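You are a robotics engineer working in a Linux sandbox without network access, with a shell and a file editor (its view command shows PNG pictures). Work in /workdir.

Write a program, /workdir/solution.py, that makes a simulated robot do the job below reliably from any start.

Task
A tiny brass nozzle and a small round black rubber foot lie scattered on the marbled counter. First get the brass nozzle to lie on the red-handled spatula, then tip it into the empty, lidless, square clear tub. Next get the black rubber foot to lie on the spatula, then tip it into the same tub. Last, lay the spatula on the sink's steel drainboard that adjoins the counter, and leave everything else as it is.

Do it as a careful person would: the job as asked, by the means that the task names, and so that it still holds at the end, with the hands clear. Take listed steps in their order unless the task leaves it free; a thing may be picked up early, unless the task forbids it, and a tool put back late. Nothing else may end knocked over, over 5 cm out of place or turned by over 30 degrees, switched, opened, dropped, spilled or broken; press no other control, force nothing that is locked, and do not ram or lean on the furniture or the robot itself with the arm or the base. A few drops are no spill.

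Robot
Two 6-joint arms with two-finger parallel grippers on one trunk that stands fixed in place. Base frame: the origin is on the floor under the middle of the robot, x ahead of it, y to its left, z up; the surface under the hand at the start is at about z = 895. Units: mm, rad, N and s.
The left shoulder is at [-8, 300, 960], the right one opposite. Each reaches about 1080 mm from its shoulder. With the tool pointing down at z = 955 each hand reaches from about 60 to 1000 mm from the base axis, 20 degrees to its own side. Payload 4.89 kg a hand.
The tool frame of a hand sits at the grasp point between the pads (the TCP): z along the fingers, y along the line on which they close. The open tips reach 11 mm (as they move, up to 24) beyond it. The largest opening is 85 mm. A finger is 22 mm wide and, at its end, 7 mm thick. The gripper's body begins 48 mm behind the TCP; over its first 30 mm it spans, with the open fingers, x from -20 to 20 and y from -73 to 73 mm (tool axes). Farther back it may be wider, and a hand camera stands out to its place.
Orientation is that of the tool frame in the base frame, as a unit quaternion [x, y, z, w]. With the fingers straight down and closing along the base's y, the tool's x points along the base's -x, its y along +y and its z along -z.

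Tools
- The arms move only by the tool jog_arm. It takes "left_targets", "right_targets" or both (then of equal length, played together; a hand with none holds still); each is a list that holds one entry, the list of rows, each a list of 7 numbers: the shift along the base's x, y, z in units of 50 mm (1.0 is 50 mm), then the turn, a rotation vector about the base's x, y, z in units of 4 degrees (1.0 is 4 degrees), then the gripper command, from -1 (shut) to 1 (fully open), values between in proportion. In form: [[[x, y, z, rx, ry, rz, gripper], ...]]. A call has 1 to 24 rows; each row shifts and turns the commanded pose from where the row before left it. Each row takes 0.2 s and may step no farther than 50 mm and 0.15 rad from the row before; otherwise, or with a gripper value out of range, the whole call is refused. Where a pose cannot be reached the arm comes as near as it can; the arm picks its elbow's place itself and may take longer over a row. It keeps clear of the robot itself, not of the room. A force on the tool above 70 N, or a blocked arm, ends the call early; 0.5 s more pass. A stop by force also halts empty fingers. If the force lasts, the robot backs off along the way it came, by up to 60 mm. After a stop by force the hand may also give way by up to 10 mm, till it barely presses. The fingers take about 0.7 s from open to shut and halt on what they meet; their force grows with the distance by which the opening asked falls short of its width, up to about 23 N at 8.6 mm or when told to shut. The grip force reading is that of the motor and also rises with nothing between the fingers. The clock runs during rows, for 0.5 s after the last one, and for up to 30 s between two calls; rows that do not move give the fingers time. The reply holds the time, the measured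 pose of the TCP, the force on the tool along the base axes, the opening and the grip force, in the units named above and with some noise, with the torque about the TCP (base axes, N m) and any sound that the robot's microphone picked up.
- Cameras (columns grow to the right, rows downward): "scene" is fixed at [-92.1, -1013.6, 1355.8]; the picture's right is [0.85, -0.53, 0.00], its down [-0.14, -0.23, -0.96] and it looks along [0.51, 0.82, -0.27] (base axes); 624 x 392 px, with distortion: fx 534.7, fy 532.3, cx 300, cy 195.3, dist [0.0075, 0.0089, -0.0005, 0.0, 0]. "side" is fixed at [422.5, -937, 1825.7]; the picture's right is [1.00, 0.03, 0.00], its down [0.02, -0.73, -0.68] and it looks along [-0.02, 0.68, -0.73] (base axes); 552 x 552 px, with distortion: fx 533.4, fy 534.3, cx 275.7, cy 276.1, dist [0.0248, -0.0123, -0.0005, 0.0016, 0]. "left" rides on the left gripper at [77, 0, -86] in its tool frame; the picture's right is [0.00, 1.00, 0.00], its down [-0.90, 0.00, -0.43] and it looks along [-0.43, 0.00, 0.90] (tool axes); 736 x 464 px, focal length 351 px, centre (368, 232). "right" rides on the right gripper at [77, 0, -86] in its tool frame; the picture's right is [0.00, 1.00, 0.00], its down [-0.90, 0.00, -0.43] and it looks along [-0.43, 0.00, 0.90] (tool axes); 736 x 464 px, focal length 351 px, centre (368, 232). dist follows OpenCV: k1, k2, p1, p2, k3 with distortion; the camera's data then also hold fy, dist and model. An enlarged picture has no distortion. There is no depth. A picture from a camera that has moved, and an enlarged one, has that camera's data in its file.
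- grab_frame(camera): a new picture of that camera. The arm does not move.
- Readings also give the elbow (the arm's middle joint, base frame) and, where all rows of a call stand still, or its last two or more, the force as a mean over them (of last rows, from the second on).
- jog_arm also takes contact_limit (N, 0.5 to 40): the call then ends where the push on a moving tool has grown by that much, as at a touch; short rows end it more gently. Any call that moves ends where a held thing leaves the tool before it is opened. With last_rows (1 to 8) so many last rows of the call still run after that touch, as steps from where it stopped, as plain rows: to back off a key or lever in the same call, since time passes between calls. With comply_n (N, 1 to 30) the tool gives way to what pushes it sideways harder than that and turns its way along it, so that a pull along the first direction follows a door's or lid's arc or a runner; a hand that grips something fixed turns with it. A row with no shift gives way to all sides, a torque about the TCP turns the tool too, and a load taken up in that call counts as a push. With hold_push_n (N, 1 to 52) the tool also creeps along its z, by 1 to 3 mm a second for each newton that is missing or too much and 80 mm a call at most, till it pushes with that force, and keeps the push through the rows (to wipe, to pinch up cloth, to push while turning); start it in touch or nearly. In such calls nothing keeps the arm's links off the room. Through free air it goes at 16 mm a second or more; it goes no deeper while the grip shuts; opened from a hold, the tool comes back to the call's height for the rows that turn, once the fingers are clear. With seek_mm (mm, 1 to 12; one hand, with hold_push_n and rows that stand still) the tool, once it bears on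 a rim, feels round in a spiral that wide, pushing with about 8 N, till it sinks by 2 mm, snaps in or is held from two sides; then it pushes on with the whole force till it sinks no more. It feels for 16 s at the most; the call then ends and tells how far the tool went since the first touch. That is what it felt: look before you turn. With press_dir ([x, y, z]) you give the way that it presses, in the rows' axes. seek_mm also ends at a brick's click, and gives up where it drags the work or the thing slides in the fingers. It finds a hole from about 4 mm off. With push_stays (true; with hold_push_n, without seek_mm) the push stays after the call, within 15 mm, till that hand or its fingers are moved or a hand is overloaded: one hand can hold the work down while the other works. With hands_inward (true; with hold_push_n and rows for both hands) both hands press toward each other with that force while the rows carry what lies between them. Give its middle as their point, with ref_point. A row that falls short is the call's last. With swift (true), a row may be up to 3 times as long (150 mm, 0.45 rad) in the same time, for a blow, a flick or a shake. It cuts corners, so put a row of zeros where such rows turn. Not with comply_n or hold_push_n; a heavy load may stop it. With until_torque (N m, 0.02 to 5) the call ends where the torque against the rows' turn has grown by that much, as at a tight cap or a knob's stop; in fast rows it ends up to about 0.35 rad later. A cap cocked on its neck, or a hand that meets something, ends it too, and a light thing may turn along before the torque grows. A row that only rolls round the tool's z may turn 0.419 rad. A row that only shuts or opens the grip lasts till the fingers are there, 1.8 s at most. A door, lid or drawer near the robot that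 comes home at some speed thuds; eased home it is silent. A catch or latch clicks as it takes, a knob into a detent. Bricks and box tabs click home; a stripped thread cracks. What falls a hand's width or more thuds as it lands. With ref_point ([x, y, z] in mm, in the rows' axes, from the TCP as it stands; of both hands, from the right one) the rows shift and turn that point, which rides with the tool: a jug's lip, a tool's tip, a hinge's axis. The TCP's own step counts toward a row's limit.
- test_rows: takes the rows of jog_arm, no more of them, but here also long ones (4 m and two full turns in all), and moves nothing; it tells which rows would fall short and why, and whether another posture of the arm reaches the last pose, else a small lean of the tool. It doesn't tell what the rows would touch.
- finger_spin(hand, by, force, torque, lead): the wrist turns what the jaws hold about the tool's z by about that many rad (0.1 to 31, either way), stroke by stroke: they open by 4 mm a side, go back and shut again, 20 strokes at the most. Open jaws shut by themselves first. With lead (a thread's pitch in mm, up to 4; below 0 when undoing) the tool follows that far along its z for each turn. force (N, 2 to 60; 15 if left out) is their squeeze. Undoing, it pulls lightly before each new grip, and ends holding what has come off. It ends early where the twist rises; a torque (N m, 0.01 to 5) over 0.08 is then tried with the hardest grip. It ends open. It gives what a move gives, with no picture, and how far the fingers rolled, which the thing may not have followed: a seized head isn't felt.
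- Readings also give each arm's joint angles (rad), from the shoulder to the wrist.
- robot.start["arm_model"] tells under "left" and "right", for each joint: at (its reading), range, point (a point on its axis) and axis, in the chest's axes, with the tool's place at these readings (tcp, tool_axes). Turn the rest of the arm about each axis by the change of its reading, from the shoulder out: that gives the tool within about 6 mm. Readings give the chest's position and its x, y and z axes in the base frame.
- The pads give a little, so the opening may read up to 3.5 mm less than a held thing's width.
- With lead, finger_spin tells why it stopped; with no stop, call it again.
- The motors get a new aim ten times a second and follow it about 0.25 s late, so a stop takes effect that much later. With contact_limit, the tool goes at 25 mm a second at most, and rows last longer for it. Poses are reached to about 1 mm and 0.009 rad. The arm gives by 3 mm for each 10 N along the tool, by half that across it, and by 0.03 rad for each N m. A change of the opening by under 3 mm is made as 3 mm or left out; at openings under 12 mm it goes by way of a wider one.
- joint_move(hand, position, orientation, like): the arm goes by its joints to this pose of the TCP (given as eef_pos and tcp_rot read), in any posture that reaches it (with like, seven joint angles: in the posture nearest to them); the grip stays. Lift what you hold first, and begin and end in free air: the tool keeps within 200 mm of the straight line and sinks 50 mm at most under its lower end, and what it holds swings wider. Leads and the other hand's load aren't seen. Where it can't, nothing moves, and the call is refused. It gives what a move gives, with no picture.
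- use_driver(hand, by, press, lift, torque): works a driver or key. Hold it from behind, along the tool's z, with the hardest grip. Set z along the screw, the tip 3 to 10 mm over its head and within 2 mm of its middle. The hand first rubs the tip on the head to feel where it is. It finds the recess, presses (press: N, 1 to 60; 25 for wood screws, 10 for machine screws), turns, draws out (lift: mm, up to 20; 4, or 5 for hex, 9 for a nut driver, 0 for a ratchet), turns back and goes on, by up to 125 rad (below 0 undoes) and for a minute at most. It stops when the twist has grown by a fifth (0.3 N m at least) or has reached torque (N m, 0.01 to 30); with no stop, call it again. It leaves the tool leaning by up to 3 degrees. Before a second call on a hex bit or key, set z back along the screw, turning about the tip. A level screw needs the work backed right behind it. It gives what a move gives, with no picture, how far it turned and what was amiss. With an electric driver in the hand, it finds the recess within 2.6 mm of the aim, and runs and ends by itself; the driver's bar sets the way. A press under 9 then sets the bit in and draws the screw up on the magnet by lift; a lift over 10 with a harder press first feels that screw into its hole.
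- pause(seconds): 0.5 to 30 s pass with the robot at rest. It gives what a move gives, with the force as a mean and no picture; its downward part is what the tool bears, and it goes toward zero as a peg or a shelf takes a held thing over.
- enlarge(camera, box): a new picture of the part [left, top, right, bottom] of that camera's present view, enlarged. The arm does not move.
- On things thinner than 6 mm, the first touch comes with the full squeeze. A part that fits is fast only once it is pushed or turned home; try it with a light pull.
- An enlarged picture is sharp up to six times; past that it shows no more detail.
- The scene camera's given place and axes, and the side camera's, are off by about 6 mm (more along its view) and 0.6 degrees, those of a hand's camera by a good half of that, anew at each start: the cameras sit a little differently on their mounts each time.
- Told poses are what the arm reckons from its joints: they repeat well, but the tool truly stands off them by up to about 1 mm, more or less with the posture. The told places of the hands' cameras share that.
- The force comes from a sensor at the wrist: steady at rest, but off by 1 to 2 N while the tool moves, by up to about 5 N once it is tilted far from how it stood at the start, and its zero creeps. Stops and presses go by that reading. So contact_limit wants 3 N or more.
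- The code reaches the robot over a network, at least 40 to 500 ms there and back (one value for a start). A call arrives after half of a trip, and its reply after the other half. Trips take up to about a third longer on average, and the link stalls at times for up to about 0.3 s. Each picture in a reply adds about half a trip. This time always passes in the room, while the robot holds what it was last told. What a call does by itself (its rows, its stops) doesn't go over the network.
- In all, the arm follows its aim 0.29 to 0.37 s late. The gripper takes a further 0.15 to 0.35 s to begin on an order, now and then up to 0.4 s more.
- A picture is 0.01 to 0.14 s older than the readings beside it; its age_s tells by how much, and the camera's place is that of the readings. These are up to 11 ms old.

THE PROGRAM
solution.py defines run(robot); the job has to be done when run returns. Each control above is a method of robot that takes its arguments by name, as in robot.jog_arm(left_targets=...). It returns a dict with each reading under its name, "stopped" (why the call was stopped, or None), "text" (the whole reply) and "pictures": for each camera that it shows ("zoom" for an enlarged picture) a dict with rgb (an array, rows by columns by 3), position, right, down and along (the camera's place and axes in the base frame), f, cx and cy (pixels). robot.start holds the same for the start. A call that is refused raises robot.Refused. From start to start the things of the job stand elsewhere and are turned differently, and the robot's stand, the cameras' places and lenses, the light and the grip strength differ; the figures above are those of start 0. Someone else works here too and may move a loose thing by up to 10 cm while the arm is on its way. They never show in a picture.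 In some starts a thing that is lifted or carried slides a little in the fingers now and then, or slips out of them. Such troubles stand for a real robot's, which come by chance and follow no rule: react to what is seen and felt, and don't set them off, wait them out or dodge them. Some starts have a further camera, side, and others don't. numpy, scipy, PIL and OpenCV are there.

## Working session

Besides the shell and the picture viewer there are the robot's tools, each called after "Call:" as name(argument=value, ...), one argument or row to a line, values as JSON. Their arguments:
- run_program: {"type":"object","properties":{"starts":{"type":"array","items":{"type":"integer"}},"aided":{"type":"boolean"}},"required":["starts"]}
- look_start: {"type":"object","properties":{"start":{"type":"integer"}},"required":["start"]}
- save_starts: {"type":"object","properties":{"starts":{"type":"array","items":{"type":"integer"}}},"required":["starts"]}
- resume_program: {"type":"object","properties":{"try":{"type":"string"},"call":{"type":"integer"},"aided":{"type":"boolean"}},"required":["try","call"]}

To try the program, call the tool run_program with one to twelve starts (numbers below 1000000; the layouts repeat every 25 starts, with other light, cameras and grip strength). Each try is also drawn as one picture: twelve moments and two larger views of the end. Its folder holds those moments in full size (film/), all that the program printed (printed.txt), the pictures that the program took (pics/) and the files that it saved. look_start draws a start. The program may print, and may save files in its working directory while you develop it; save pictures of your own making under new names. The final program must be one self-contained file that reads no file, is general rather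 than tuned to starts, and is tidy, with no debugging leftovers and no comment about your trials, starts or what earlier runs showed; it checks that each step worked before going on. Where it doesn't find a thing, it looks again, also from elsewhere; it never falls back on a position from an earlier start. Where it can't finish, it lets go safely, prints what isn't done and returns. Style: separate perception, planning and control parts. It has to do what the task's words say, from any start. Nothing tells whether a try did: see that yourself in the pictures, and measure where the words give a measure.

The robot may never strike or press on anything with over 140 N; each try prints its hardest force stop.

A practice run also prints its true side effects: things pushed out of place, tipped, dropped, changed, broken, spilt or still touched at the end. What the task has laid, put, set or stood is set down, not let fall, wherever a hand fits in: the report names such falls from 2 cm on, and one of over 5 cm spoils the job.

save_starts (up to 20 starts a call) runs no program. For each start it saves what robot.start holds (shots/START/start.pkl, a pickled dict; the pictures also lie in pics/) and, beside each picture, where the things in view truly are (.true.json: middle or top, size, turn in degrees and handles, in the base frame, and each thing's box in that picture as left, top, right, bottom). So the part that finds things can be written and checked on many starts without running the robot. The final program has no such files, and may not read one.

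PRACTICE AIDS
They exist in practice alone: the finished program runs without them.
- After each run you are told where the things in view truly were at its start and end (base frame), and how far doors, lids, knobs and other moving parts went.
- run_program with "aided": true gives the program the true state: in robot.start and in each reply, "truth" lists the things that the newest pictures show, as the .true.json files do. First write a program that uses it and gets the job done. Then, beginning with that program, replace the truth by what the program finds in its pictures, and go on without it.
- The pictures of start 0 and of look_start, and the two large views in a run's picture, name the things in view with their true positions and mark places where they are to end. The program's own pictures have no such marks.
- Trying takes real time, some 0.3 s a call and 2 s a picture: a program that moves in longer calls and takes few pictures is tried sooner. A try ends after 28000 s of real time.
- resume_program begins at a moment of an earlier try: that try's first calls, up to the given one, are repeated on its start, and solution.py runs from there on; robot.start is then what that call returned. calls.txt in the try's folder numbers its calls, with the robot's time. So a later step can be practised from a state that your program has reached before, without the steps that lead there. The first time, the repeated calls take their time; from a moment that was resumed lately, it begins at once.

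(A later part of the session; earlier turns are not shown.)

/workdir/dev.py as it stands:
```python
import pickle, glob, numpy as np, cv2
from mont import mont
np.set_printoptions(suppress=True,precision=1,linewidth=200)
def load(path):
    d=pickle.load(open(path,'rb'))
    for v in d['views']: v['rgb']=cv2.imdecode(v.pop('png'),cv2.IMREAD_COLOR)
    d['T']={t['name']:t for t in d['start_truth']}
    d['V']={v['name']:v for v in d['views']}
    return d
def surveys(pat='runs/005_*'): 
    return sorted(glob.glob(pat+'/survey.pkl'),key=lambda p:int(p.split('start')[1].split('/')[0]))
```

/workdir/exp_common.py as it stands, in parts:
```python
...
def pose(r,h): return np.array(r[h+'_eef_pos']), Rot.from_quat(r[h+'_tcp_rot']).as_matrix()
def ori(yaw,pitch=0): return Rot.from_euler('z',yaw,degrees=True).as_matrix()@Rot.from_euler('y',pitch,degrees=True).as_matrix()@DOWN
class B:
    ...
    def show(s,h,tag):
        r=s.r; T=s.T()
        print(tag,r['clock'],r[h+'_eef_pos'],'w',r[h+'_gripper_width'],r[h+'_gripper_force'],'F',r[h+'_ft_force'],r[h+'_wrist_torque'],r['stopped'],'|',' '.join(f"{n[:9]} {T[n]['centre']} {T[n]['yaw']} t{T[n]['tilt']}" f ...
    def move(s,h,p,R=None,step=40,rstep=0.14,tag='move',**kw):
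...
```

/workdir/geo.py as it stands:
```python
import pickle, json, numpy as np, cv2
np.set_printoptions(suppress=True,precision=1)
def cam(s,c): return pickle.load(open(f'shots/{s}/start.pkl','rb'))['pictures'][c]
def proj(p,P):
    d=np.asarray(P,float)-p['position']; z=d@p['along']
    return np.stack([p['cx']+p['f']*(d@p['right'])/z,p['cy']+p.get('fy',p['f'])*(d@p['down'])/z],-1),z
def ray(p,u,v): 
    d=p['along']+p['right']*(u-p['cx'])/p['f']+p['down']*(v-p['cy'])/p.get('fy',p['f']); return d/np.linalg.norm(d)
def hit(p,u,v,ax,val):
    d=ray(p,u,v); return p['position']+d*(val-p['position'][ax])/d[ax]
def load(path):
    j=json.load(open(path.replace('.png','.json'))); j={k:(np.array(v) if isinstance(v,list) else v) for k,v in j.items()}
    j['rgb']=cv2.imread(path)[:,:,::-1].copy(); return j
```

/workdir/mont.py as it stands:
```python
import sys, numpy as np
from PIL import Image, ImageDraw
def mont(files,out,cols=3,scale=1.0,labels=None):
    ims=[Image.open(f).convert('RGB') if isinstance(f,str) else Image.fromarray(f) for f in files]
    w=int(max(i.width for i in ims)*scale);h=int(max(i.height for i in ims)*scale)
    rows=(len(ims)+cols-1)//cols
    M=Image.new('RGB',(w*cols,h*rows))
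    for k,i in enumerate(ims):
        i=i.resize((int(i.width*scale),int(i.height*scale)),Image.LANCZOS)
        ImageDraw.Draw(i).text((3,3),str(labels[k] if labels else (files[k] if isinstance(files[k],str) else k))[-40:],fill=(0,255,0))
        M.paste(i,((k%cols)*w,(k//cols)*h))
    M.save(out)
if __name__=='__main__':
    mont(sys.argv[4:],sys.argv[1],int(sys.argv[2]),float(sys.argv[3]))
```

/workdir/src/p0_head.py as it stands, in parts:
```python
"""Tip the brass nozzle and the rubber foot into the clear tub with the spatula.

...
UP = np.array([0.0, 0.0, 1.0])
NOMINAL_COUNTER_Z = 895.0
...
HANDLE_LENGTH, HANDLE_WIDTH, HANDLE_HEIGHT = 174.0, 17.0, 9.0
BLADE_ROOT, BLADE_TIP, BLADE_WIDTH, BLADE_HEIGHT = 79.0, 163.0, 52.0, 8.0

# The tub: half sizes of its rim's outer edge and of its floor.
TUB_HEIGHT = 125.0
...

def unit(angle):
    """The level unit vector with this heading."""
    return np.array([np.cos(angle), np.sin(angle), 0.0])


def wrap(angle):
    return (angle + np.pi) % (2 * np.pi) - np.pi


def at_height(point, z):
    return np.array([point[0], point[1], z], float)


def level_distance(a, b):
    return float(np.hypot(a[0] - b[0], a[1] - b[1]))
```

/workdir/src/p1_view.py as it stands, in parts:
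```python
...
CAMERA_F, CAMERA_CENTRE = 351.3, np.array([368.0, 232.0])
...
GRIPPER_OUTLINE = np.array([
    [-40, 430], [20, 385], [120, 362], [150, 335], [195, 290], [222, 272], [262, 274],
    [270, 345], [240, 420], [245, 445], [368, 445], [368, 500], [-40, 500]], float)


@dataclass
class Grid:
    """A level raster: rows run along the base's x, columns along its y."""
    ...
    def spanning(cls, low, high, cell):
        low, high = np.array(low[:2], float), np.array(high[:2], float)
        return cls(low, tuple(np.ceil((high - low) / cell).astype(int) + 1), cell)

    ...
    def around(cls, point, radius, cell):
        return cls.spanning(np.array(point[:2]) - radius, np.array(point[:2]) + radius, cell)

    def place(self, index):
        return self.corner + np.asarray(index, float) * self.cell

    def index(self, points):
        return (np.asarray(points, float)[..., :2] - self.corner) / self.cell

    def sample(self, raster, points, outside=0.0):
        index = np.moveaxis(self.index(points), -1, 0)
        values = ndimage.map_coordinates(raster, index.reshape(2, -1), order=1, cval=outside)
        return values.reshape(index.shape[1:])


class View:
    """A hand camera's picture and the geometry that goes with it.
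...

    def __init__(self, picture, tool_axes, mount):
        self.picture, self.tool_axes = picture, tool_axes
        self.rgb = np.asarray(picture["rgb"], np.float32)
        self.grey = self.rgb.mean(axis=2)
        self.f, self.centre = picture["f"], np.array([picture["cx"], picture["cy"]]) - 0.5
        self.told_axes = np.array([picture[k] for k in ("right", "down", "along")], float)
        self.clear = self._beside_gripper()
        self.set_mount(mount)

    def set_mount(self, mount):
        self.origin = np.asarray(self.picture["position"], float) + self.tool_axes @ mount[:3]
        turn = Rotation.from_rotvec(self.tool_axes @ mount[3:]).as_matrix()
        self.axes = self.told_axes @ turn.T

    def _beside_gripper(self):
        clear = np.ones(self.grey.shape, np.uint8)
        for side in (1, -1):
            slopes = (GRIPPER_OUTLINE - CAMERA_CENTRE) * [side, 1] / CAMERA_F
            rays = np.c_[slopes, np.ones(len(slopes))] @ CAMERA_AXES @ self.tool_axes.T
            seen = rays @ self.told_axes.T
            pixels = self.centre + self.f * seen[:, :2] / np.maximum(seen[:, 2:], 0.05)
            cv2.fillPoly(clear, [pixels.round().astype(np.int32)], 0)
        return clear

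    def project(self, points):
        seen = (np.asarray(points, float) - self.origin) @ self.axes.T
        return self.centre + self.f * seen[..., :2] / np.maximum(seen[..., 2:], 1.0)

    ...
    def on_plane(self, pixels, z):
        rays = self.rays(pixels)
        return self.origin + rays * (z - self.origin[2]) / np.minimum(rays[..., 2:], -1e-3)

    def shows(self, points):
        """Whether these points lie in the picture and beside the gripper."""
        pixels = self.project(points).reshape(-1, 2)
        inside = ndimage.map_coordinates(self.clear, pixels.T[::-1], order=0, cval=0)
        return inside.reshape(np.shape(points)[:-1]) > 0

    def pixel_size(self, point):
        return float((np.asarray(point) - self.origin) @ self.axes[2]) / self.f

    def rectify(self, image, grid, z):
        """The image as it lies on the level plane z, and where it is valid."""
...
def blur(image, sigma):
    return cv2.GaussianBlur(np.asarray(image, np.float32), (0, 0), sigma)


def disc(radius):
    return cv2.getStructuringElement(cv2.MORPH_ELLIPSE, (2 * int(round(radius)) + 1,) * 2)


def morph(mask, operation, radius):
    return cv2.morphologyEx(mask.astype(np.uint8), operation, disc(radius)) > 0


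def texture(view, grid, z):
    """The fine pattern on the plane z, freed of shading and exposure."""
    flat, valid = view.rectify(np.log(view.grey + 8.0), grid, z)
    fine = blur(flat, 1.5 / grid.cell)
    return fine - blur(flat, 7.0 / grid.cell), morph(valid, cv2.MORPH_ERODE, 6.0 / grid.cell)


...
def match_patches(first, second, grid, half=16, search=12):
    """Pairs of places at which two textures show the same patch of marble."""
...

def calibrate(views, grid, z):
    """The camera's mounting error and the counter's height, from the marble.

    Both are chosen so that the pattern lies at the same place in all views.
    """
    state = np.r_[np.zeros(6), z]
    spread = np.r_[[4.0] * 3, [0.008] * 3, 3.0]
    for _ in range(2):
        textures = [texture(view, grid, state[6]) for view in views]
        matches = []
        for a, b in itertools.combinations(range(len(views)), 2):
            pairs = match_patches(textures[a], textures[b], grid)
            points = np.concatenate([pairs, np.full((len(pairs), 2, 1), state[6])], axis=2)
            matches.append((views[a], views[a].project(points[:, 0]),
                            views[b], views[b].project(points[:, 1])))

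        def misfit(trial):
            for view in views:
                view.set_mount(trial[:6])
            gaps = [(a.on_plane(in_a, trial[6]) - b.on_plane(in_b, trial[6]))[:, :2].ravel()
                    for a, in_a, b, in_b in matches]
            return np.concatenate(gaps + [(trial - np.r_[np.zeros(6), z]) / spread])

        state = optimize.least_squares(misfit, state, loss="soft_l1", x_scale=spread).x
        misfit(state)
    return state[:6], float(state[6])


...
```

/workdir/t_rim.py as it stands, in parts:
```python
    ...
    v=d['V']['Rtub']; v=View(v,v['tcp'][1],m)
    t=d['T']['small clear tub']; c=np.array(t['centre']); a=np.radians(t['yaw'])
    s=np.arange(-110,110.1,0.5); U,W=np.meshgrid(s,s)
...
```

View /workdir/tmp/a.png

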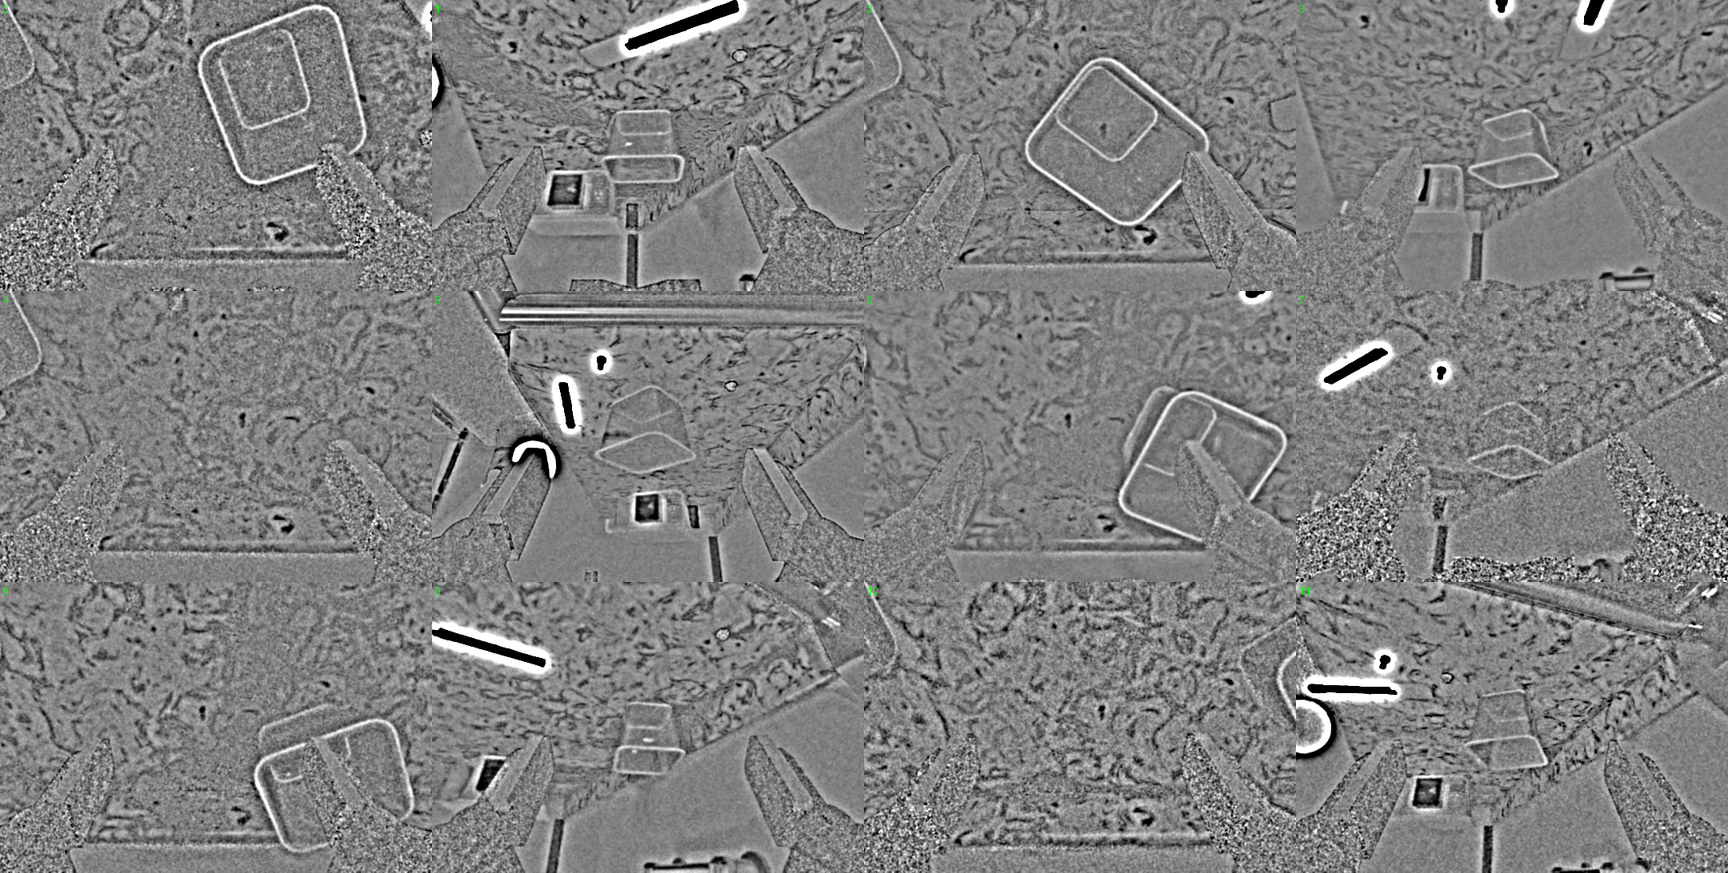

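```bash
cd /workdir; cat > t_body.py <<'E'
from geo import *
from mont import mont
from scipy.spatial.transform import Rotation as Rot
ims=[]
def draw(s,c,box,k=3):
    d=pickle.load(open(f'shots/{s}/start.pkl','rb')); p=d['pictures'][c]
    im=cv2.resize(p['rgb'],None,fx=k,fy=k,interpolation=cv2.INTER_CUBIC)
    def circ(P,r,col):
        uv,z=proj(p,P); cv2.circle(im,tuple((uv*k).astype(int)),max(1,int(r*p['f']/z*k)),col,1,cv2.LINE_AA)
    for h in('right',):
        t=np.array(d[h+'_eef_pos']); R=Rot.from_quat(d[h+'_tcp_rot']).as_matrix()
        for q,r in[((0,0,-110),45),((0,0,-170),45),((0,0,-255),50),((77,0,-86),22),((-42,0,-125),25),((0,45,-60),28),((0,-45,-60),28)]: circ(t+R@np.array(q),r,(0,255,0))
        m=d['arm_model'][h]; P=np.array(m['point'])+d['chest position']; A=np.array(m['axis'])
        circ(P[5],50,(255,255,0)); circ(P[5]-A[5]*-15,50,(255,0,0)); circ(P[4],55,(255,0,255))
    for z in (1225,1250,1275,1300,1325):
        for x in (755,780): circ([x,-320,z],2,(255,0,0))
    circ([850,-320,1250],3,(0,0,255))
    ims.append(im[box[1]*k:box[3]*k,box[0]*k:box[2]*k])
draw(3,'scene',(420,0,624,200)); draw(4,'side',(352,60,552,260)); draw(4,'scene',(150,10,350,220)); draw(5,'scene',(270,20,500,210)); draw(2,'side',(30,60,230,310),2);draw(4,'side',(170,0,370,200))
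mont(ims,'tmp/a.png',3,0.9)
E
python3 t_body.py
```

```text
(no output)
```

View /workdir/tmp/a.png

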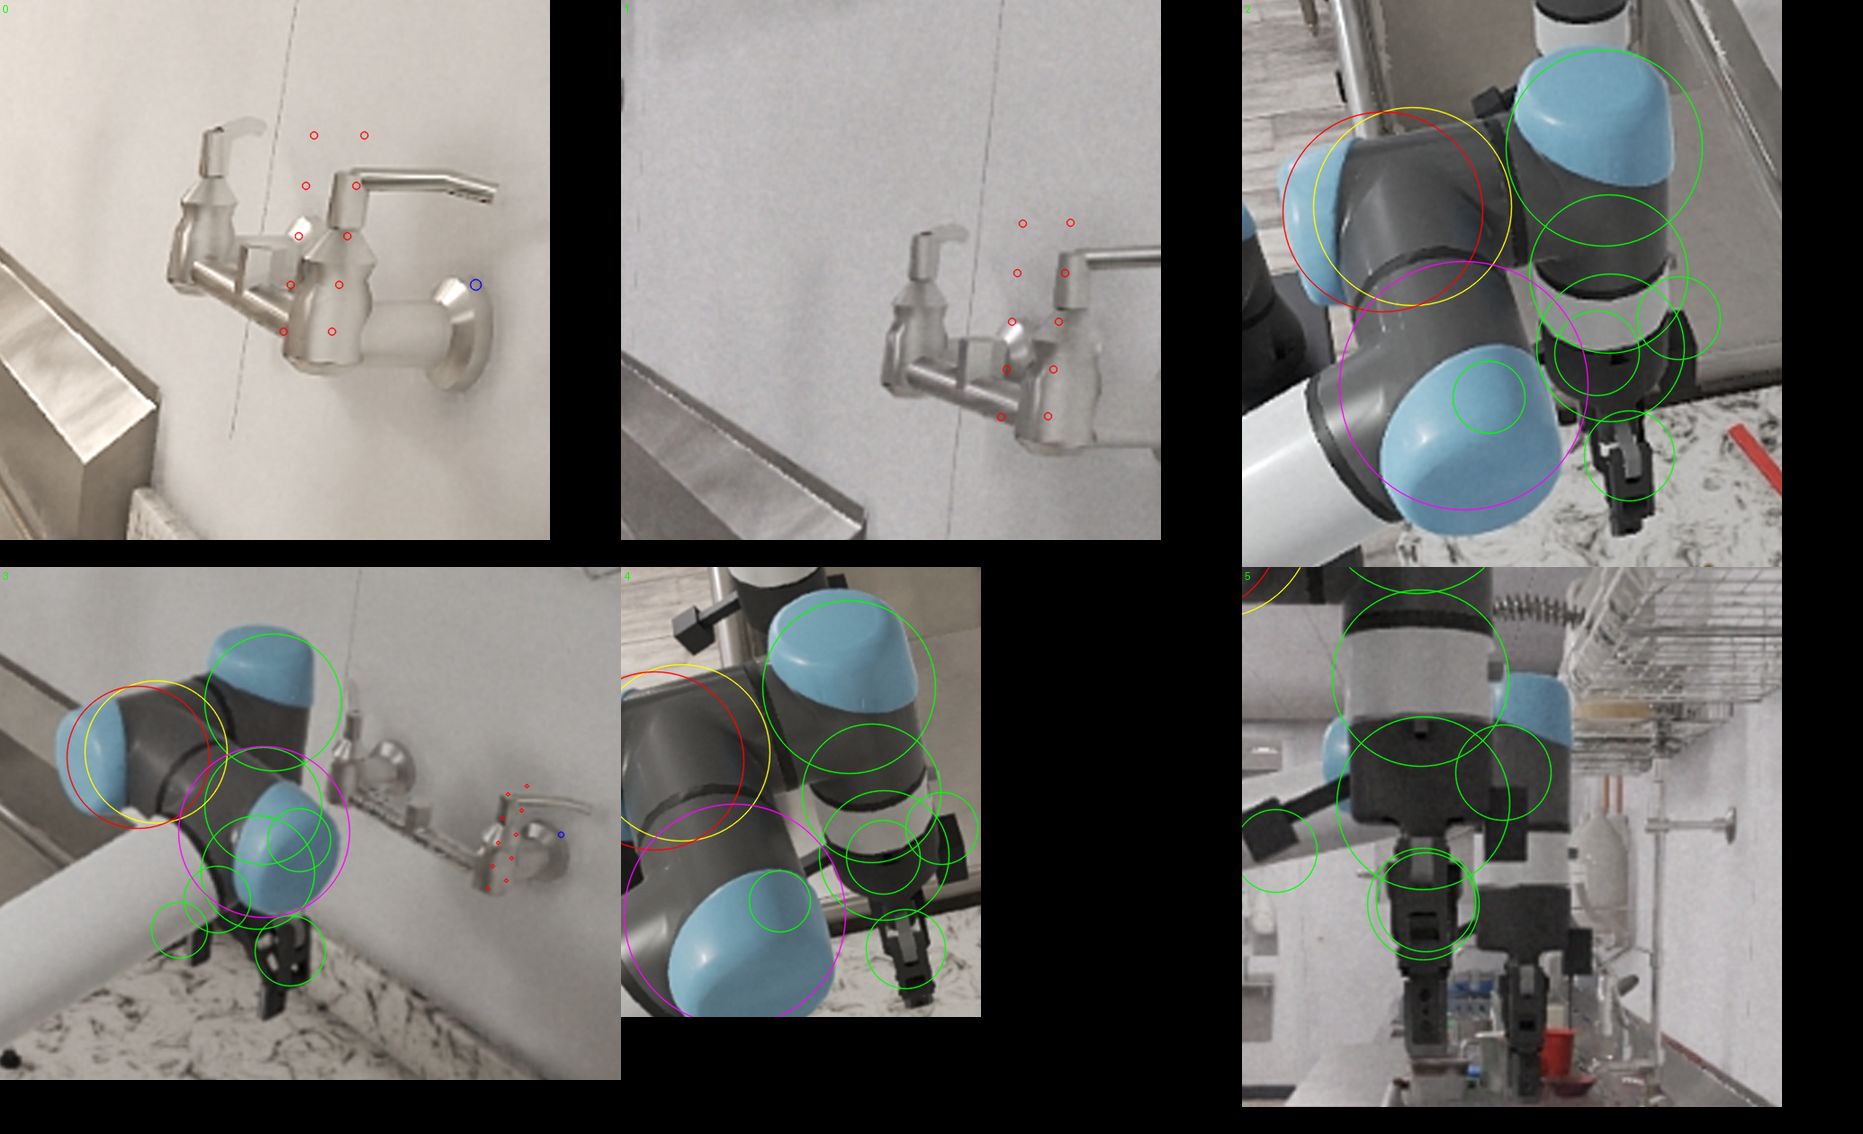

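```bash
cd /workdir; python3 - <<'E'
import re
s=open('src/p0_head.py').read()
a=s.index('# The tub: half'); b=s.index('def unit')
s=s[:a]+'''# The tub: half sizes of its rim's outer lip, of its opening and of its floor.
TUB_HEIGHT, TUB_CORNER = 125.0, 21.0
TUB_LIP = np.array([80.5, 70.5])
TUB_OPENING = np.array([73.5, 63.5])
TUB_FLOOR = np.array([63.0, 53.0])


'''+s[b:]
open('src/p0_head.py','w').write(s)
E
cat > src/p2_find.py <<'E'
@dataclass
class Placement:
    """Where a thing lies: a point on its underside, and its heading."""
    place: np.ndarray
    heading: float

    @property
    def axes(self):
        return Rotation.from_rotvec(self.heading * UP).as_matrix()

    def to_base(self, points):
        return self.place + np.asarray(points, float) @ self.axes.T

    def to_own(self, points):
        return (np.asarray(points, float) - self.place) @ self.axes


def rounded_outline(half, z, count=96):
    """Points round a level rounded rectangle with the tub's corners."""
    angles = np.linspace(0, 2 * np.pi, count, endpoint=False)
    rays = np.stack([np.cos(angles), np.sin(angles)], axis=1)
    reach = np.full(count, half.max() * 1.5)
    for _ in range(12):
        reach -= rounded_distance(rays * reach[:, None], half)
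    return np.c_[rays * reach[:, None], np.full(count, z)]


def rounded_distance(points, half):
    """Level distance from such a rectangle's outline, negative inside it."""
    beyond = np.abs(points[..., :2]) - (half - TUB_CORNER)
    return (np.linalg.norm(np.maximum(beyond, 0), axis=-1)
            + np.minimum(beyond.max(axis=-1), 0) - TUB_CORNER)


LIP_OUTLINE = rounded_outline(TUB_LIP, TUB_HEIGHT - 1.0)
FLOOR_OUTLINE = rounded_outline(TUB_FLOOR, 2.0)


def plastic_edges(view, near):
    """Thin lines that are bluer than what is round them, as clear plastic's edges are."""
    width = max(3.0 / view.pixel_size(near), 2.0)
    blue = blur(np.log(view.rgb[..., 2] + 10) - np.log(view.rgb[..., 0] + 10), 0.35 * width)
    blue = np.clip(128 + 500 * (blue - np.median(blue)), 0, 255)
    round_about = cv2.medianBlur(blue.round().astype(np.uint8), 2 * int(2.5 * width) + 1)
    return np.clip((blue - round_about) / 15.0, -1, 1).astype(np.float32)


def outline_score(view, edges, outline):
    """Mean edge strength along the outline; what is hidden counts as little."""
    shown = view.shows(outline)
    values = ndimage.map_coordinates(edges, view.project(outline).T[::-1], order=1)
    return float(values[shown].sum() / max(shown.sum(), 0.5 * len(outline)))


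def tub_guesses(views, grid, z, count=3):
    """The placements whose lip best matches the edges at the height of the tub's rim."""
    total, seen = np.zeros(grid.shape, np.float32), np.zeros(grid.shape, np.float32)
    for view in views:
        edges = plastic_edges(view, view.on_plane(view.centre, z + TUB_HEIGHT))
        flat, valid = view.rectify(edges, grid, z + TUB_HEIGHT - 1.0)
        total += flat * valid
        seen += valid
    evidence = blur(total / np.maximum(seen, 1), 1.5 / grid.cell)
    half = int(110 / grid.cell)
    best, headings = np.full(grid.shape, -1.0, np.float32), np.zeros(grid.shape)
    for heading in np.radians(np.arange(0, 180, 3)):
        kernel = np.zeros((2 * half + 1,) * 2, np.float32)
        lip = Placement(np.zeros(3), heading).to_base(LIP_OUTLINE)[:, :2] / grid.cell
        cv2.polylines(kernel, [(lip[:, ::-1] + half).round().astype(np.int32)], True, 1.0)
        score = cv2.filter2D(evidence, -1, kernel / kernel.sum(), borderType=cv2.BORDER_CONSTANT)
        headings[score > best] = heading
        best = np.maximum(best, score)
    guesses = []
    for _ in range(count):
        row, column = np.unravel_index(best.argmax(), best.shape)
        guesses.append(Placement(at_height(grid.place([row, column]), z), headings[row, column]))
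        cv2.circle(best, (int(column), int(row)), int(30 / grid.cell), -1.0, -1)
    return guesses


def fit_tub(view, near, radius):
    """The tub within `radius` of `near` that best fits the view, and how well it does."""
    edges = plastic_edges(view, near + TUB_HEIGHT * UP)

    def score(trial):
        tub = Placement(at_height(trial, near[2]), trial[2] / 80.0)
        return (0.75 * outline_score(view, edges, tub.to_base(LIP_OUTLINE))
                + 0.25 * outline_score(view, edges, tub.to_base(FLOOR_OUTLINE)))

    fits = []
    for guess in tub_guesses([view], Grid.around(near, radius + 110, 2.0), near[2], 2):
        start = np.r_[guess.place[:2], 80.0 * guess.heading]
        simplex = start + np.vstack([np.zeros(3), 2.0 * np.eye(3)])
        fits.append(optimize.minimize(lambda trial: -score(trial), start, method="Nelder-Mead",
                                      options={"initial_simplex": simplex, "xatol": 0.1}))
    best = min(fits, key=lambda fit: fit.fun)
    return Placement(at_height(best.x, near[2]), best.x[2] / 80.0), -best.fun


def colours(view):
    """Logarithms of red, green and blue, with the light's colour cast taken out."""
    logs = np.log(view.rgb + 6.0)
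    cast = np.median((logs - logs[..., 1:2])[view.clear > 0][::7], axis=0)
    return logs - cast


def blobs(mask):
    """The row and column indices of each connected part of the mask."""
    labels, _ = ndimage.label(mask)
    return [np.argwhere(labels[box] == k + 1) + [box[0].start, box[1].start]
            for k, box in enumerate(ndimage.find_objects(labels))]


def principal_axes(points):
    """Heading of the points' longest spread, and how many times longer than wide it is."""
    variances, vectors = np.linalg.eigh(np.cov(points.T) + 1e-6 * np.eye(2))
    return np.arctan2(vectors[1, 1], vectors[0, 1]), np.sqrt(variances[1] / variances[0])


def blade_likeness(view, spatula):
    """How plain and white the blade of this spatula would be; None where it is hidden."""
    along, across = np.meshgrid(np.arange(92, 152, 2.0), np.arange(-20, 21, 2.0))
    face = spatula.to_base(np.stack([along, across, np.full_like(along, BLADE_HEIGHT)], axis=-1))
    shown = view.shows(face)
    if shown.mean() < 0.6:
        return None
    pixels = np.moveaxis(view.project(face), -1, 0)[::-1]
    shade = np.log(ndimage.map_coordinates(view.grey, pixels, order=1) + 6.0)
    detail = np.abs(blur(shade, 1.0) - ndimage.median_filter(shade, 11))[shown]
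    white = np.log(np.percentile(view.grey[view.clear > 0][::7], 70) + 6.0)
    dimness = max(white - np.median(shade[shown]) - 0.25, 0.0)
    return float(-np.log(np.percentile(detail, 60) / 0.008 + 0.1) - 4.0 * dimness)


def find_spatula(view, grid, z):
    """The spatula lying flat on the plane z, and the length of handle that shows."""
    logs = colours(view)
    red, valid = view.rectify(logs[..., 0] - logs[..., 1], grid, z + HANDLE_HEIGHT / 2)
    for cells in sorted(blobs((red > 0.55) & valid), key=len, reverse=True)[:3]:
        if len(cells) * grid.cell ** 2 < 40 * HANDLE_WIDTH:
            break
        points = grid.place(cells)
        (_, _), sides, angle = cv2.minAreaRect(points.astype(np.float32))
        heading = np.radians(angle) + (np.pi / 2 if sides[1] > sides[0] else 0.0)
        if min(sides) > 2 * HANDLE_WIDTH or max(sides) > HANDLE_LENGTH + 25:
            continue
        if max(sides) > 0.8 * HANDLE_LENGTH:
            heading = principal_axes(points)[0]
        middle = at_height(points.mean(axis=0), z)
        along = (points - middle[:2]) @ unit(heading)[:2]
        ends = np.array([along.min(), along.max()])
        whole = view.shows(middle + 4 * UP + (ends + [-8, 8])[:, None] * unit(heading))
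        if not whole.any() or (whole.all() and np.ptp(ends) < HANDLE_LENGTH - 15):
            continue
        centres = ends + np.array([1, -1]) * HANDLE_LENGTH / 2
        centre = middle + centres[whole].mean() * unit(heading)
        options = [Placement(centre, wrap(heading + turn)) for turn in (0.0, np.pi)]
        likeness = [blade_likeness(view, option) for option in options]
        likeness = [0.0 if value is None else value for value in likeness]
        if abs(likeness[0] - likeness[1]) > 0.4:
            return options[int(np.argmax(likeness))], float(np.ptp(ends))
    return None, 0.0


@dataclass
class Sighting:
    """A blob that may be one of the small parts."""
    place: np.ndarray
    strength: float
    heading: float
    elongation: float


def sightings(strength, mask, grid, z, areas):
    found = []
    for cells in blobs(mask):
        if areas[0] < len(cells) * grid.cell ** 2 < areas[1]:
            points = grid.place(cells)
            heading, elongation = principal_axes(points)
            if elongation < 2.4:
                found.append(Sighting(at_height(points.mean(axis=0), z),
                                      float(np.median(strength[tuple(cells.T)])),
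                                      heading, elongation))
    return sorted(found, key=lambda sighting: -sighting.strength)


def find_nozzle(view, grid, z):
    """Small brass-coloured blobs on the plane z, the yellowest first."""
    logs, valid = view.rectify(colours(view), grid, z + 8.0)
    yellow, red = logs[..., 1] - logs[..., 2], logs[..., 0] - logs[..., 1]
    mask = morph((yellow > 0.25) & (red > 0.04) & (red < 0.5) & valid, cv2.MORPH_CLOSE, 2 / grid.cell)
    return sightings(yellow, mask, grid, z, (110, 700))


def find_foot(view, grid, z):
    """Round black blobs on the plane z, the blackest first."""
    shade, valid = view.rectify(np.log(view.rgb.max(axis=2) + 6.0), grid, z + 5.0)
    white = blur(cv2.dilate(blur(shade, 3 / grid.cell), disc(24 / grid.cell)), 8 / grid.cell)
    darkness = white - shade
    mask = morph((darkness > 0.8) & valid, cv2.MORPH_OPEN, 7 / grid.cell)
    return sightings(darkness, mask, grid, z, (330, 1100))


E
cat src/p0_head.py src/p1_view.py src/p2_find.py > lib.py; cat > t_find.py <<'E'
from dev import *
from lib import *
import time,sys
for p in surveys(*sys.argv[1:2]):
    d=load(p); t=time.process_time()
    views=[View(v,v['tcp'][1],np.zeros(6)) for v in d['views'] if v['name'][0]=='R' and v['name']!='Rtub']
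    g=Grid.spanning([150,-850],[950,350],2.0)
    m,z=calibrate(views,g,895.)
    T=d['T']; tub=T['small clear tub']; tc=np.array(tub['centre'][:2]); 
    t=time.process_time(); G=tub_guesses(views,g,z); t1=time.process_time()-t
    e=lambda G:(G.place[:2]-tc,round(np.degrees(wrap(2*(G.heading-np.radians(tub['yaw'])))/2),1))
    v=d['V']['Rtub']; f,s=fit_tub(View(v,v['tcp'][1],m),G[0].place,40)
    v=d['V']['Ltub']; f2,s2=fit_tub(View(v,v['tcp'][1],np.zeros(6)),G[0].place,120)
    bad=max(fit_tub(vw,at_height(tc+[0,330] if tc[1]<-250 else tc-[0,330],z),40)[1] for vw in views)
    print(p[9:16],'tub',*e(G[0]),'| top',*e(f),round(s,2),'| left',*e(f2),round(s2,2),'false',round(bad,2),round(t1,2))
    g1=Grid.spanning([150,-850],[950,350],1.25)
    sp=T['rubber spatula']; a=np.radians(sp['yaw']); hc=np.array(sp['centre'])-40*unit(a)
    o=[]
    for v in views:
        s,L=find_spatula(v,g1,z)
        if s: 
            q=Placement(hc,a).to_own(s.place); o.append(f"{q[0]:.1f},{q[1]:.1f},{np.degrees(wrap(s.heading-a)):.1f}({L:.0f} {blade_likeness(v,s) or 9:.1f}/{blade_likeness(v,Placement(s.place,s.heading+np.pi)) or 9:.1f})")
    print('   S',*o)
    for fn,n in((find_nozzle,'spray jet'),(find_foot,'rubber foot')):
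        c=np.array(T[n]['centre']); good=[];bad=[]
        for v in views:
            for s in fn(v,g1,z): (good if level_distance(s.place,c)<15 else bad).append(s)
        print('   ',n[:6],*[f"{level_distance(s.place,c):.1f}/{s.strength:.2f}" for s in good],'| false',*[f"{s.place[:2].round()}{s.strength:.2f}" for s in bad])
E
python3 t_find.py
```

```text
start0/ tub [-1. -1.] 1.0 | top [-0.6 -1. ] -0.3 0.89 | left [6.6 7.2] 1.2 0.36 false 0.12 1.3
   S 2.0,-0.8,0.3(179 1.3/-2.0) 1.6,-0.9,-0.0(178 1.3/-2.0) -0.9,-1.2,-0.8(172 9.0/-1.9)
    spray  6.6/0.50 2.0/0.46 2.3/0.48 | false
    rubber 2.8/1.47 1.8/1.47 1.9/1.37 3.0/1.38 | false [ 197. -730.]1.14 [ 206. -484.]1.19 [601. 121.]1.12 [227. 146.]0.96 [ 178. -539.]1.01
start1/ tub [ 2. -1.] -1.0 | top [ 1.2 -1.9] -0.2 0.91 | left [  4.3 -11.2] 0.1 0.41 false 0.24 1.79
   S -1.5,-1.5,-0.2(179 1.0/-1.3) -1.2,-1.4,0.0(141 1.2/9.0) -2.1,-1.4,-0.6(178 1.2/-1.3)
    spray  2.6/0.51 1.2/0.49 1.8/0.53 1.8/0.54 2.1/0.51 | false
    rubber 0.6/1.56 1.2/1.52 3.0/1.64 1.9/1.43 | false [ 198. -751.]1.15 [ 207. -498.]1.16 [ 178. -559.]1.01
start2/ tub [-2. -1.] 0.0 | top [-0.8 -0.7] -0.1 0.94 | left [-9.9 10.7] -0.5 0.45 false 0.12 1.56
   S 1.0,-0.1,-0.3(177 0.8/9.0) 1.7,0.3,-0.3(178 0.7/-1.0) 0.7,-0.3,-0.6(120 9.0/-1.0) 3.0,0.1,-0.4(179 0.7/-0.9) 0.9,0.3,-0.4(178 0.6/9.0)
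    spray  1.5/0.56 1.8/0.51 0.8/0.55 | false
    rubber 3.0/1.56 2.2/1.53 3.4/1.55 | false [ 200. -729.]1.20 [ 206. -483.]1.22 [322. 122.]1.35 [226. 145.]0.95 [ 176. -542.]1.09
start4/ tub [-1.  0.] 0.0 | top [-0.2  0.2] 0.5 0.98 | left [-0.9 16.5] 1.1 0.39 false 0.11 1.03
   S 3.9,-0.2,0.5(152 1.2/9.0) 2.6,-0.5,0.4(180 9.0/-1.9) 1.8,-0.0,0.3(179 1.0/-1.9) 0.4,-0.8,0.5(66 1.1/9.0)
    spray  0.7/0.52 0.9/0.45 0.5/0.50 0.9/0.51 | false
    rubber 2.0/1.42 0.6/1.35 1.3/1.53 | false [ 199. -731.]1.17 [ 202. -484.]1.18 [191. 285.]1.08 [225. 145.]0.96 [ 178. -539.]1.05 [ 212. -489.]0.95
start7/ tub [0. 0.] 0.0 | top [0.9 0.5] -0.3 0.9 | left [-1.2 -3.3] -0.5 0.42 false 0.1 1.3
   S 1.2,0.9,-0.1(157 0.5/9.0) 1.6,0.4,0.3(179 0.5/-1.0) -0.9,-0.5,0.0(100 9.0/-1.1)
    spray  1.0/0.51 1.6/0.52 | false
    rubber 4.7/1.56 0.6/1.47 0.6/1.43 1.1/1.45 | false [ 201. -730.]1.11 [ 206. -485.]1.12 [ 178. -538.]1.04
start10 tub [0. 1.] 0.0 | top [0.2 0.5] 0.3 0.94 | left [-7.1 38.4] 88.5 0.25 false 0.29 1.33
   S 3.3,1.0,-0.3(179 1.1/-1.7) 1.8,1.0,-0.3(177 1.1/-1.6) 2.3,1.1,-0.2(177 1.0/-1.4)
    spray  0.2/0.50 2.2/0.48 1.0/0.50 0.4/0.51 0.3/0.52 | false
    rubber 1.1/1.63 1.2/1.44 1.0/1.45 | false [ 198. -747.]1.14 [ 205. -491.]1.23 [718.  72.]1.22 [185. 274.]0.96
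start11 tub [-1. -1.] -1.0 | top [ 0.7 -0.6] 0.2 0.93 | left [ 4.3 -5.1] 0.4 0.45 false 0.25 0.97
   S 0.5,0.9,-0.2(178 0.6/9.0) 0.5,1.1,-0.0(178 0.8/9.0) -0.5,0.7,-0.1(67 9.0/-1.4) -0.2,-2.5,-3.0(62 9.0/-1.3) 1.7,0.8,-0.2(178 0.5/-1.1)
    spray  7.6/0.57 1.4/0.49 2.0/0.51 | false
    rubber 1.6/1.57 0.4/1.53 1.0/1.47 5.2/1.59 | false [ 197. -746.]1.16 [667.  62.]1.11 [ 206. -495.]1.20 [ 177. -557.]1.08
start13 tub [-1.  1.] -1.0 | top [-0.7  1.2] -0.2 0.79 | left [-3.3 -0.5] -0.7 0.42 false 0.11 0.98
   S 2.2,1.0,-0.3(178 0.7/9.0) 0.8,1.2,-0.5(179 0.6/9.0) 0.5,1.5,-0.3(178 0.5/-1.3)
    spray  1.0/0.50 1.2/0.54 | false
    rubber 1.4/1.34 1.2/1.26 1.6/1.38 1.0/1.33 2.4/1.38 | false [ 200. -727.]1.12 [ 196. -248.]1.25 [ 196. -202.]1.15 [ 206. -479.]1.14 [404. 125.]1.10 [618. 124.]1.05 [ 180. -535.]1.01
start16 tub [0. 0.] 0.0 | top [-0.1 -0. ] -0.2 0.88 | left [0.5 3.6] -1.4 0.38 false 0.33 1.45
   S -0.7,-0.3,-2.9(90 9.0/-5.1) 2.4,0.7,-0.3(179 1.4/-1.9) 4.0,0.8,-0.2(172 1.3/9.0)
    spray  0.1/0.48 0.5/0.53 0.7/0.53 | false
    rubber 0.7/1.54 0.4/1.46 0.8/1.48 | false [ 199. -728.]1.12 [ 204. -482.]1.13 [607. 124.]1.06 [ 180. -538.]1.01
start17 tub [-1.  0.] -2.0 | top [1.1 0.3] -0.6 0.92 | left [-2.5 -5. ] -0.3 0.5 false 0.25 1.71
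   S 2.0,-1.0,-0.3(179 0.7/-1.5) 0.9,-0.8,-0.2(178 0.7/-1.4) 0.1,-1.6,-0.6(143 9.0/-1.4) 0.3,-1.2,-0.3(139 9.0/-1.5) 2.5,-0.7,-0.1(179 0.6/-1.6)
    spray  0.7/0.48 1.6/0.49 | false
    rubber 0.6/1.43 1.0/1.41 5.7/1.57 | false [ 199. -747.]1.20 [ 207. -496.]1.25 [732.  74.]1.13 [188. 278.]1.06 [ 177. -558.]1.04
start18 tub [0. 1.] -1.0 | top [0.6 0.2] 0.1 0.94 | left [-4.3  8.3] -0.5 0.41 false 0.17 1.57
   S 0.7,-0.6,-0.0(117 9.0/-1.1) 1.3,0.2,0.2(97 9.0/-1.4) 2.0,-0.1,0.0(178 1.1/9.0) 3.4,0.3,0.3(179 1.2/9.0) 3.0,-0.2,0.1(178 1.3/-1.3)
    spray  0.4/0.50 0.9/0.42 1.4/0.49 0.7/0.52 0.9/0.48 | false
    rubber 2.1/1.47 0.4/1.32 1.2/1.40 | false [ 200. -710.]1.19 [ 203. -464.]1.20
start24 tub [-1.  0.] -1.0 | top [-0.6  0.2] 0.3 0.97 | left [3.7 6.8] 1.1 0.43 false 0.23 1.6
   S 1.8,-0.9,-0.6(104 0.8/9.0) -0.6,-0.2,0.2(62 9.0/-3.1) -1.1,-0.4,-0.2(168 9.0/-1.8) -1.6,-0.3,-0.1(177 9.0/-1.4) 1.7,0.5,-0.3(94 0.9/9.0)
    spray  0.6/0.53 0.3/0.46 | false
    rubber 2.7/1.41 1.8/1.35 0.6/1.39 0.4/1.34 1.8/1.37 | false [ 198. -730.]1.16 [ 204. -484.]1.19 [610. 123.]1.18 [225. 143.]0.95 [ 177. -538.]1.04 [ 213. -489.]0.93
```

```bash
cd /workdir; python3 - <<'E'
s=open('src/p1_view.py').read()
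# view: which hand, narrow fingers, things that hide
s=s.replace('''    [270, 345], [240, 420], [245, 445], [368, 445], [368, 500], [-40, 500]], float)
''','''    [270, 345], [240, 420], [245, 445], [368, 445], [368, 500], [-40, 500]], float)
NARROWED_OUTLINE = np.array([[-40, 400], [230, 242], [368, 242], [368, 500], [-40, 500]], float)
''')
s=s.replace('''    def __init__(self, picture, tool_axes, mount):
        self.picture, self.tool_axes = picture, tool_axes
''','''    def __init__(self, picture, side, tool_axes, mount, fingers_open=True):
        self.picture, self.side, self.tool_axes = picture, side, tool_axes
''')
s=s.replace("self.clear = self._beside_gripper()","self.clear = self._beside(GRIPPER_OUTLINE if fingers_open else NARROWED_OUTLINE)")
s=s.replace('''    def _beside_gripper(self):
        clear = np.ones(self.grey.shape, np.uint8)
        for side in (1, -1):
            slopes = (GRIPPER_OUTLINE - CAMERA_CENTRE) * [side, 1] / CAMERA_F
''','''    def _beside(self, outline):
        clear = np.ones(self.grey.shape, np.uint8)
        for mirror in (1, -1):
            slopes = (outline - CAMERA_CENTRE) * [mirror, 1] / CAMERA_F
''')
s=s.replace('''    def project(self, points):''','''    def hide(self, centres, radii):
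        """Mark what these balls cover in the picture as hidden."""
        for centre, radius in zip(centres, radii):
            size = self.pixel_size(centre)
            if size * self.f > radius:
                middle = np.clip(self.project(centre), -20000, 20000)
                cv2.circle(self.clear, tuple(map(int, middle)), int(radius / size), 0, -1)

    def project(self, points):''')
s=s.replace('''"""Whether these points lie in the picture and beside the gripper."""''','''"""Whether these points lie in the picture and are not hidden."""''')
a=s.index('def calibrate(')
s=s[:a]+'''def calibrate(views, grid):
    """Each camera's mounting error and the counter's height, from the marble.

    They are chosen so that the pattern lies at the same place in all views.
    """
    nominal = np.r_[np.zeros(12), NOMINAL_COUNTER_Z]
    spread = np.r_[([4.0] * 3 + [0.008] * 3) * 2, 1.0]

    def apply(trial):
        mounts = {"right": trial[:6], "left": trial[6:12]}
        for view in views:
            view.set_mount(mounts[view.side])
        return mounts, float(trial[12])

    def misfit(trial):
        _, z = apply(trial)
        gaps = [(a.on_plane(in_a, z) - b.on_plane(in_b, z))[:, :2].ravel()
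                for a, in_a, b, in_b in matches]
        return np.concatenate(gaps + [(trial - nominal) / spread])

    state = nominal
    for _ in range(2):
        _, level = apply(state)
        textures = [texture(view, grid, level) for view in views]
        matches = []
        for (a, on_a), (b, on_b) in itertools.combinations(zip(views, textures), 2):
            pairs = match_patches(on_a, on_b, grid)
            points = np.concatenate([pairs, np.full((len(pairs), 2, 1), level)], axis=2)
            matches.append((a, a.project(points[:, 0]), b, b.project(points[:, 1])))
        state = optimize.least_squares(misfit, state, loss="soft_l1", x_scale=spread).x
    return apply(state)


'''
open('src/p1_view.py','w').write(s)
E
cat > src/p3_counter.py <<'E'
def pattern_agreement(views, grid, z):
    """For each cell, how well the steepest view of it agrees with another on the plane z.

    It is high on bare marble alone: the pattern must vary both ways, which
    leaves out straight edges.
    """
    cells = np.moveaxis(grid.place(np.moveaxis(np.indices(grid.shape), 0, -1)), -1, 0)
    slopes, valids, slants = [], [], []
    for view in views:
        pattern, valid = texture(view, grid, z)
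        slopes.append(np.array(np.gradient(pattern)) * valid)
        valids.append(valid)
        slant = np.hypot(cells[0] - view.origin[0], cells[1] - view.origin[1])
        slants.append(np.where(valid, slant, np.inf))
    steepest, window = np.argmin(slants, axis=0), 9.0 / grid.cell
    best = np.zeros(grid.shape, np.float32)
    for i, j in itertools.combinations(range(len(views)), 2):
        both = valids[i] & valids[j]
        wanted = both & ((steepest == i) | (steepest == j))
        if wanted.any():
            (ax, ay), (bx, by) = slopes[i] * both, slopes[j] * both
            ways = [(ax, bx), (ay, by), (ax + ay, bx + by), (ax - ay, bx - by)]
            agreement = np.min([2 * blur(a * b, window) / (blur(a * a + b * b, window) + 2e-5)
                                for a, b in ways], axis=0)
            best = np.maximum(best, agreement * wanted)
    return best


def signed_distance(mask, cell):
    """Distance to the mask's edge, positive inside it."""
    return (ndimage.distance_transform_edt(mask) - ndimage.distance_transform_edt(~mask)) * cell


class Counter:
    """The marbled counter: its outline, and where unknown things stand on it."""

    def __init__(self, views, grid, z, tub):
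        self.grid, self.z = grid, z
        cells = grid.place(np.moveaxis(np.indices(grid.shape), 0, -1))
        marble = morph(pattern_agreement(views, grid, z) > 0.5, cv2.MORPH_OPEN, 8 / grid.cell)
        marble = morph(morph(marble, cv2.MORPH_CLOSE, 12 / grid.cell), cv2.MORPH_OPEN, 30 / grid.cell)
        top = max(blobs(marble), key=len)
        bare = np.zeros(grid.shape, bool)
        bare[tuple(top.T)] = True
        outline = np.zeros(grid.shape, np.uint8)
        cv2.fillConvexPoly(outline, cv2.convexHull(top[:, ::-1].astype(np.int32)), 1)
        self._inside = signed_distance(outline > 0, grid.cell)

        x, y = np.where(bare, np.moveaxis(cells, -1, 0), -np.inf)
        self.back = float(np.percentile(x.max(axis=0)[bare.any(axis=0)], 75))
        self.left = float(np.percentile(y.max(axis=1)[bare.any(axis=1)], 60))
        self.front = float(grid.place(top.min(axis=0))[0])

        strip = (cells[..., 0] > self.front) & (cells[..., 0] < self.back) & (cells[..., 1] < self.left)
        beside_tub = rounded_distance(tub.to_own(np.dstack([cells, np.full(grid.shape, z)])), TUB_LIP) < 35
        clutter = morph(strip & ~bare & ~beside_tub, cv2.MORPH_OPEN, 45 / grid.cell)
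        self._to_clutter = -signed_distance(clutter, grid.cell) if clutter.any() else np.full(grid.shape, 999.0)

    def inside(self, points):
        """How far the points lie within the counter's outline."""
        return self.grid.sample(self._inside, points, outside=-999.0)

    def to_clutter(self, points):
        """Level distance to things that are no part of the job."""
        return self.grid.sample(self._to_clutter, points, outside=999.0)


def plain_steel(views, grid, z):
    """Distance to the edge of the plain, patternless areas on the plane z."""
    roughness = np.full(grid.shape, np.inf, np.float32)
    for view in views:
        pattern, valid = texture(view, grid, z)
        rough = np.sqrt(blur(pattern ** 2 * valid, 5.0 / grid.cell))
        roughness = np.minimum(roughness, np.where(valid, rough, np.inf))
    return signed_distance(morph(roughness < 0.02, cv2.MORPH_CLOSE, 6 / grid.cell), grid.cell)


E
cat src/p0_head.py src/p1_view.py src/p2_find.py src/p3_counter.py > lib.py
cat exp_common.py > solution.py; cat >> solution.py <<'E'
def run(robot):
    import cv2
    b=B(robot); H='right'; data={'views':[],'start_truth':robot.start['truth']}
    def keep(name,h,p):
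        p=dict(p); p['png']=cv2.imencode('.png',p.pop('rgb'))[1]
        p.update(name=name,hand=h,tcp=pose(b.r,h)); data['views'].append(p)
    def snap(name,h): keep(name,h,robot.grab_frame(camera=h)['pictures'][h])
    def go(h,p,yaw,pitch):
        b.move(h,p,ori(yaw,pitch),tag=None)
        if np.linalg.norm(pose(b.r,h)[0]-p)>3 or b.r['stopped']: print('short',h,p,pose(b.r,h)[0],b.r['stopped'])
    keep('Ls','left',robot.start['pictures']['left']); keep('Rs',H,robot.start['pictures'][H])
    for k,(p,yaw,pitch) in enumerate([((370,-640,1230),0,5),((400,-350,1230),0,5),((360,-60,1230),0,5),((470,110,1200),90,10),((600,-10,1200),0,0),((640,-290,1200),0,0),((610,-590,1200),0,0),((520,-520,1200),-90,25),((550,-210,1200),-90,25)]):
        go(H,p,yaw,pitch); snap(f'R{k}',H)
        if k==0:
            go('left',(480,-40,1200),-70,-15); snap('L0','left'); go('left',(450,330,1230),0,5); snap('L1','left'); go('left',(300,640,1230),0,0)
    pickle.dump(data,open('survey.pkl','wb'))
E
```

```text
(no output)
```

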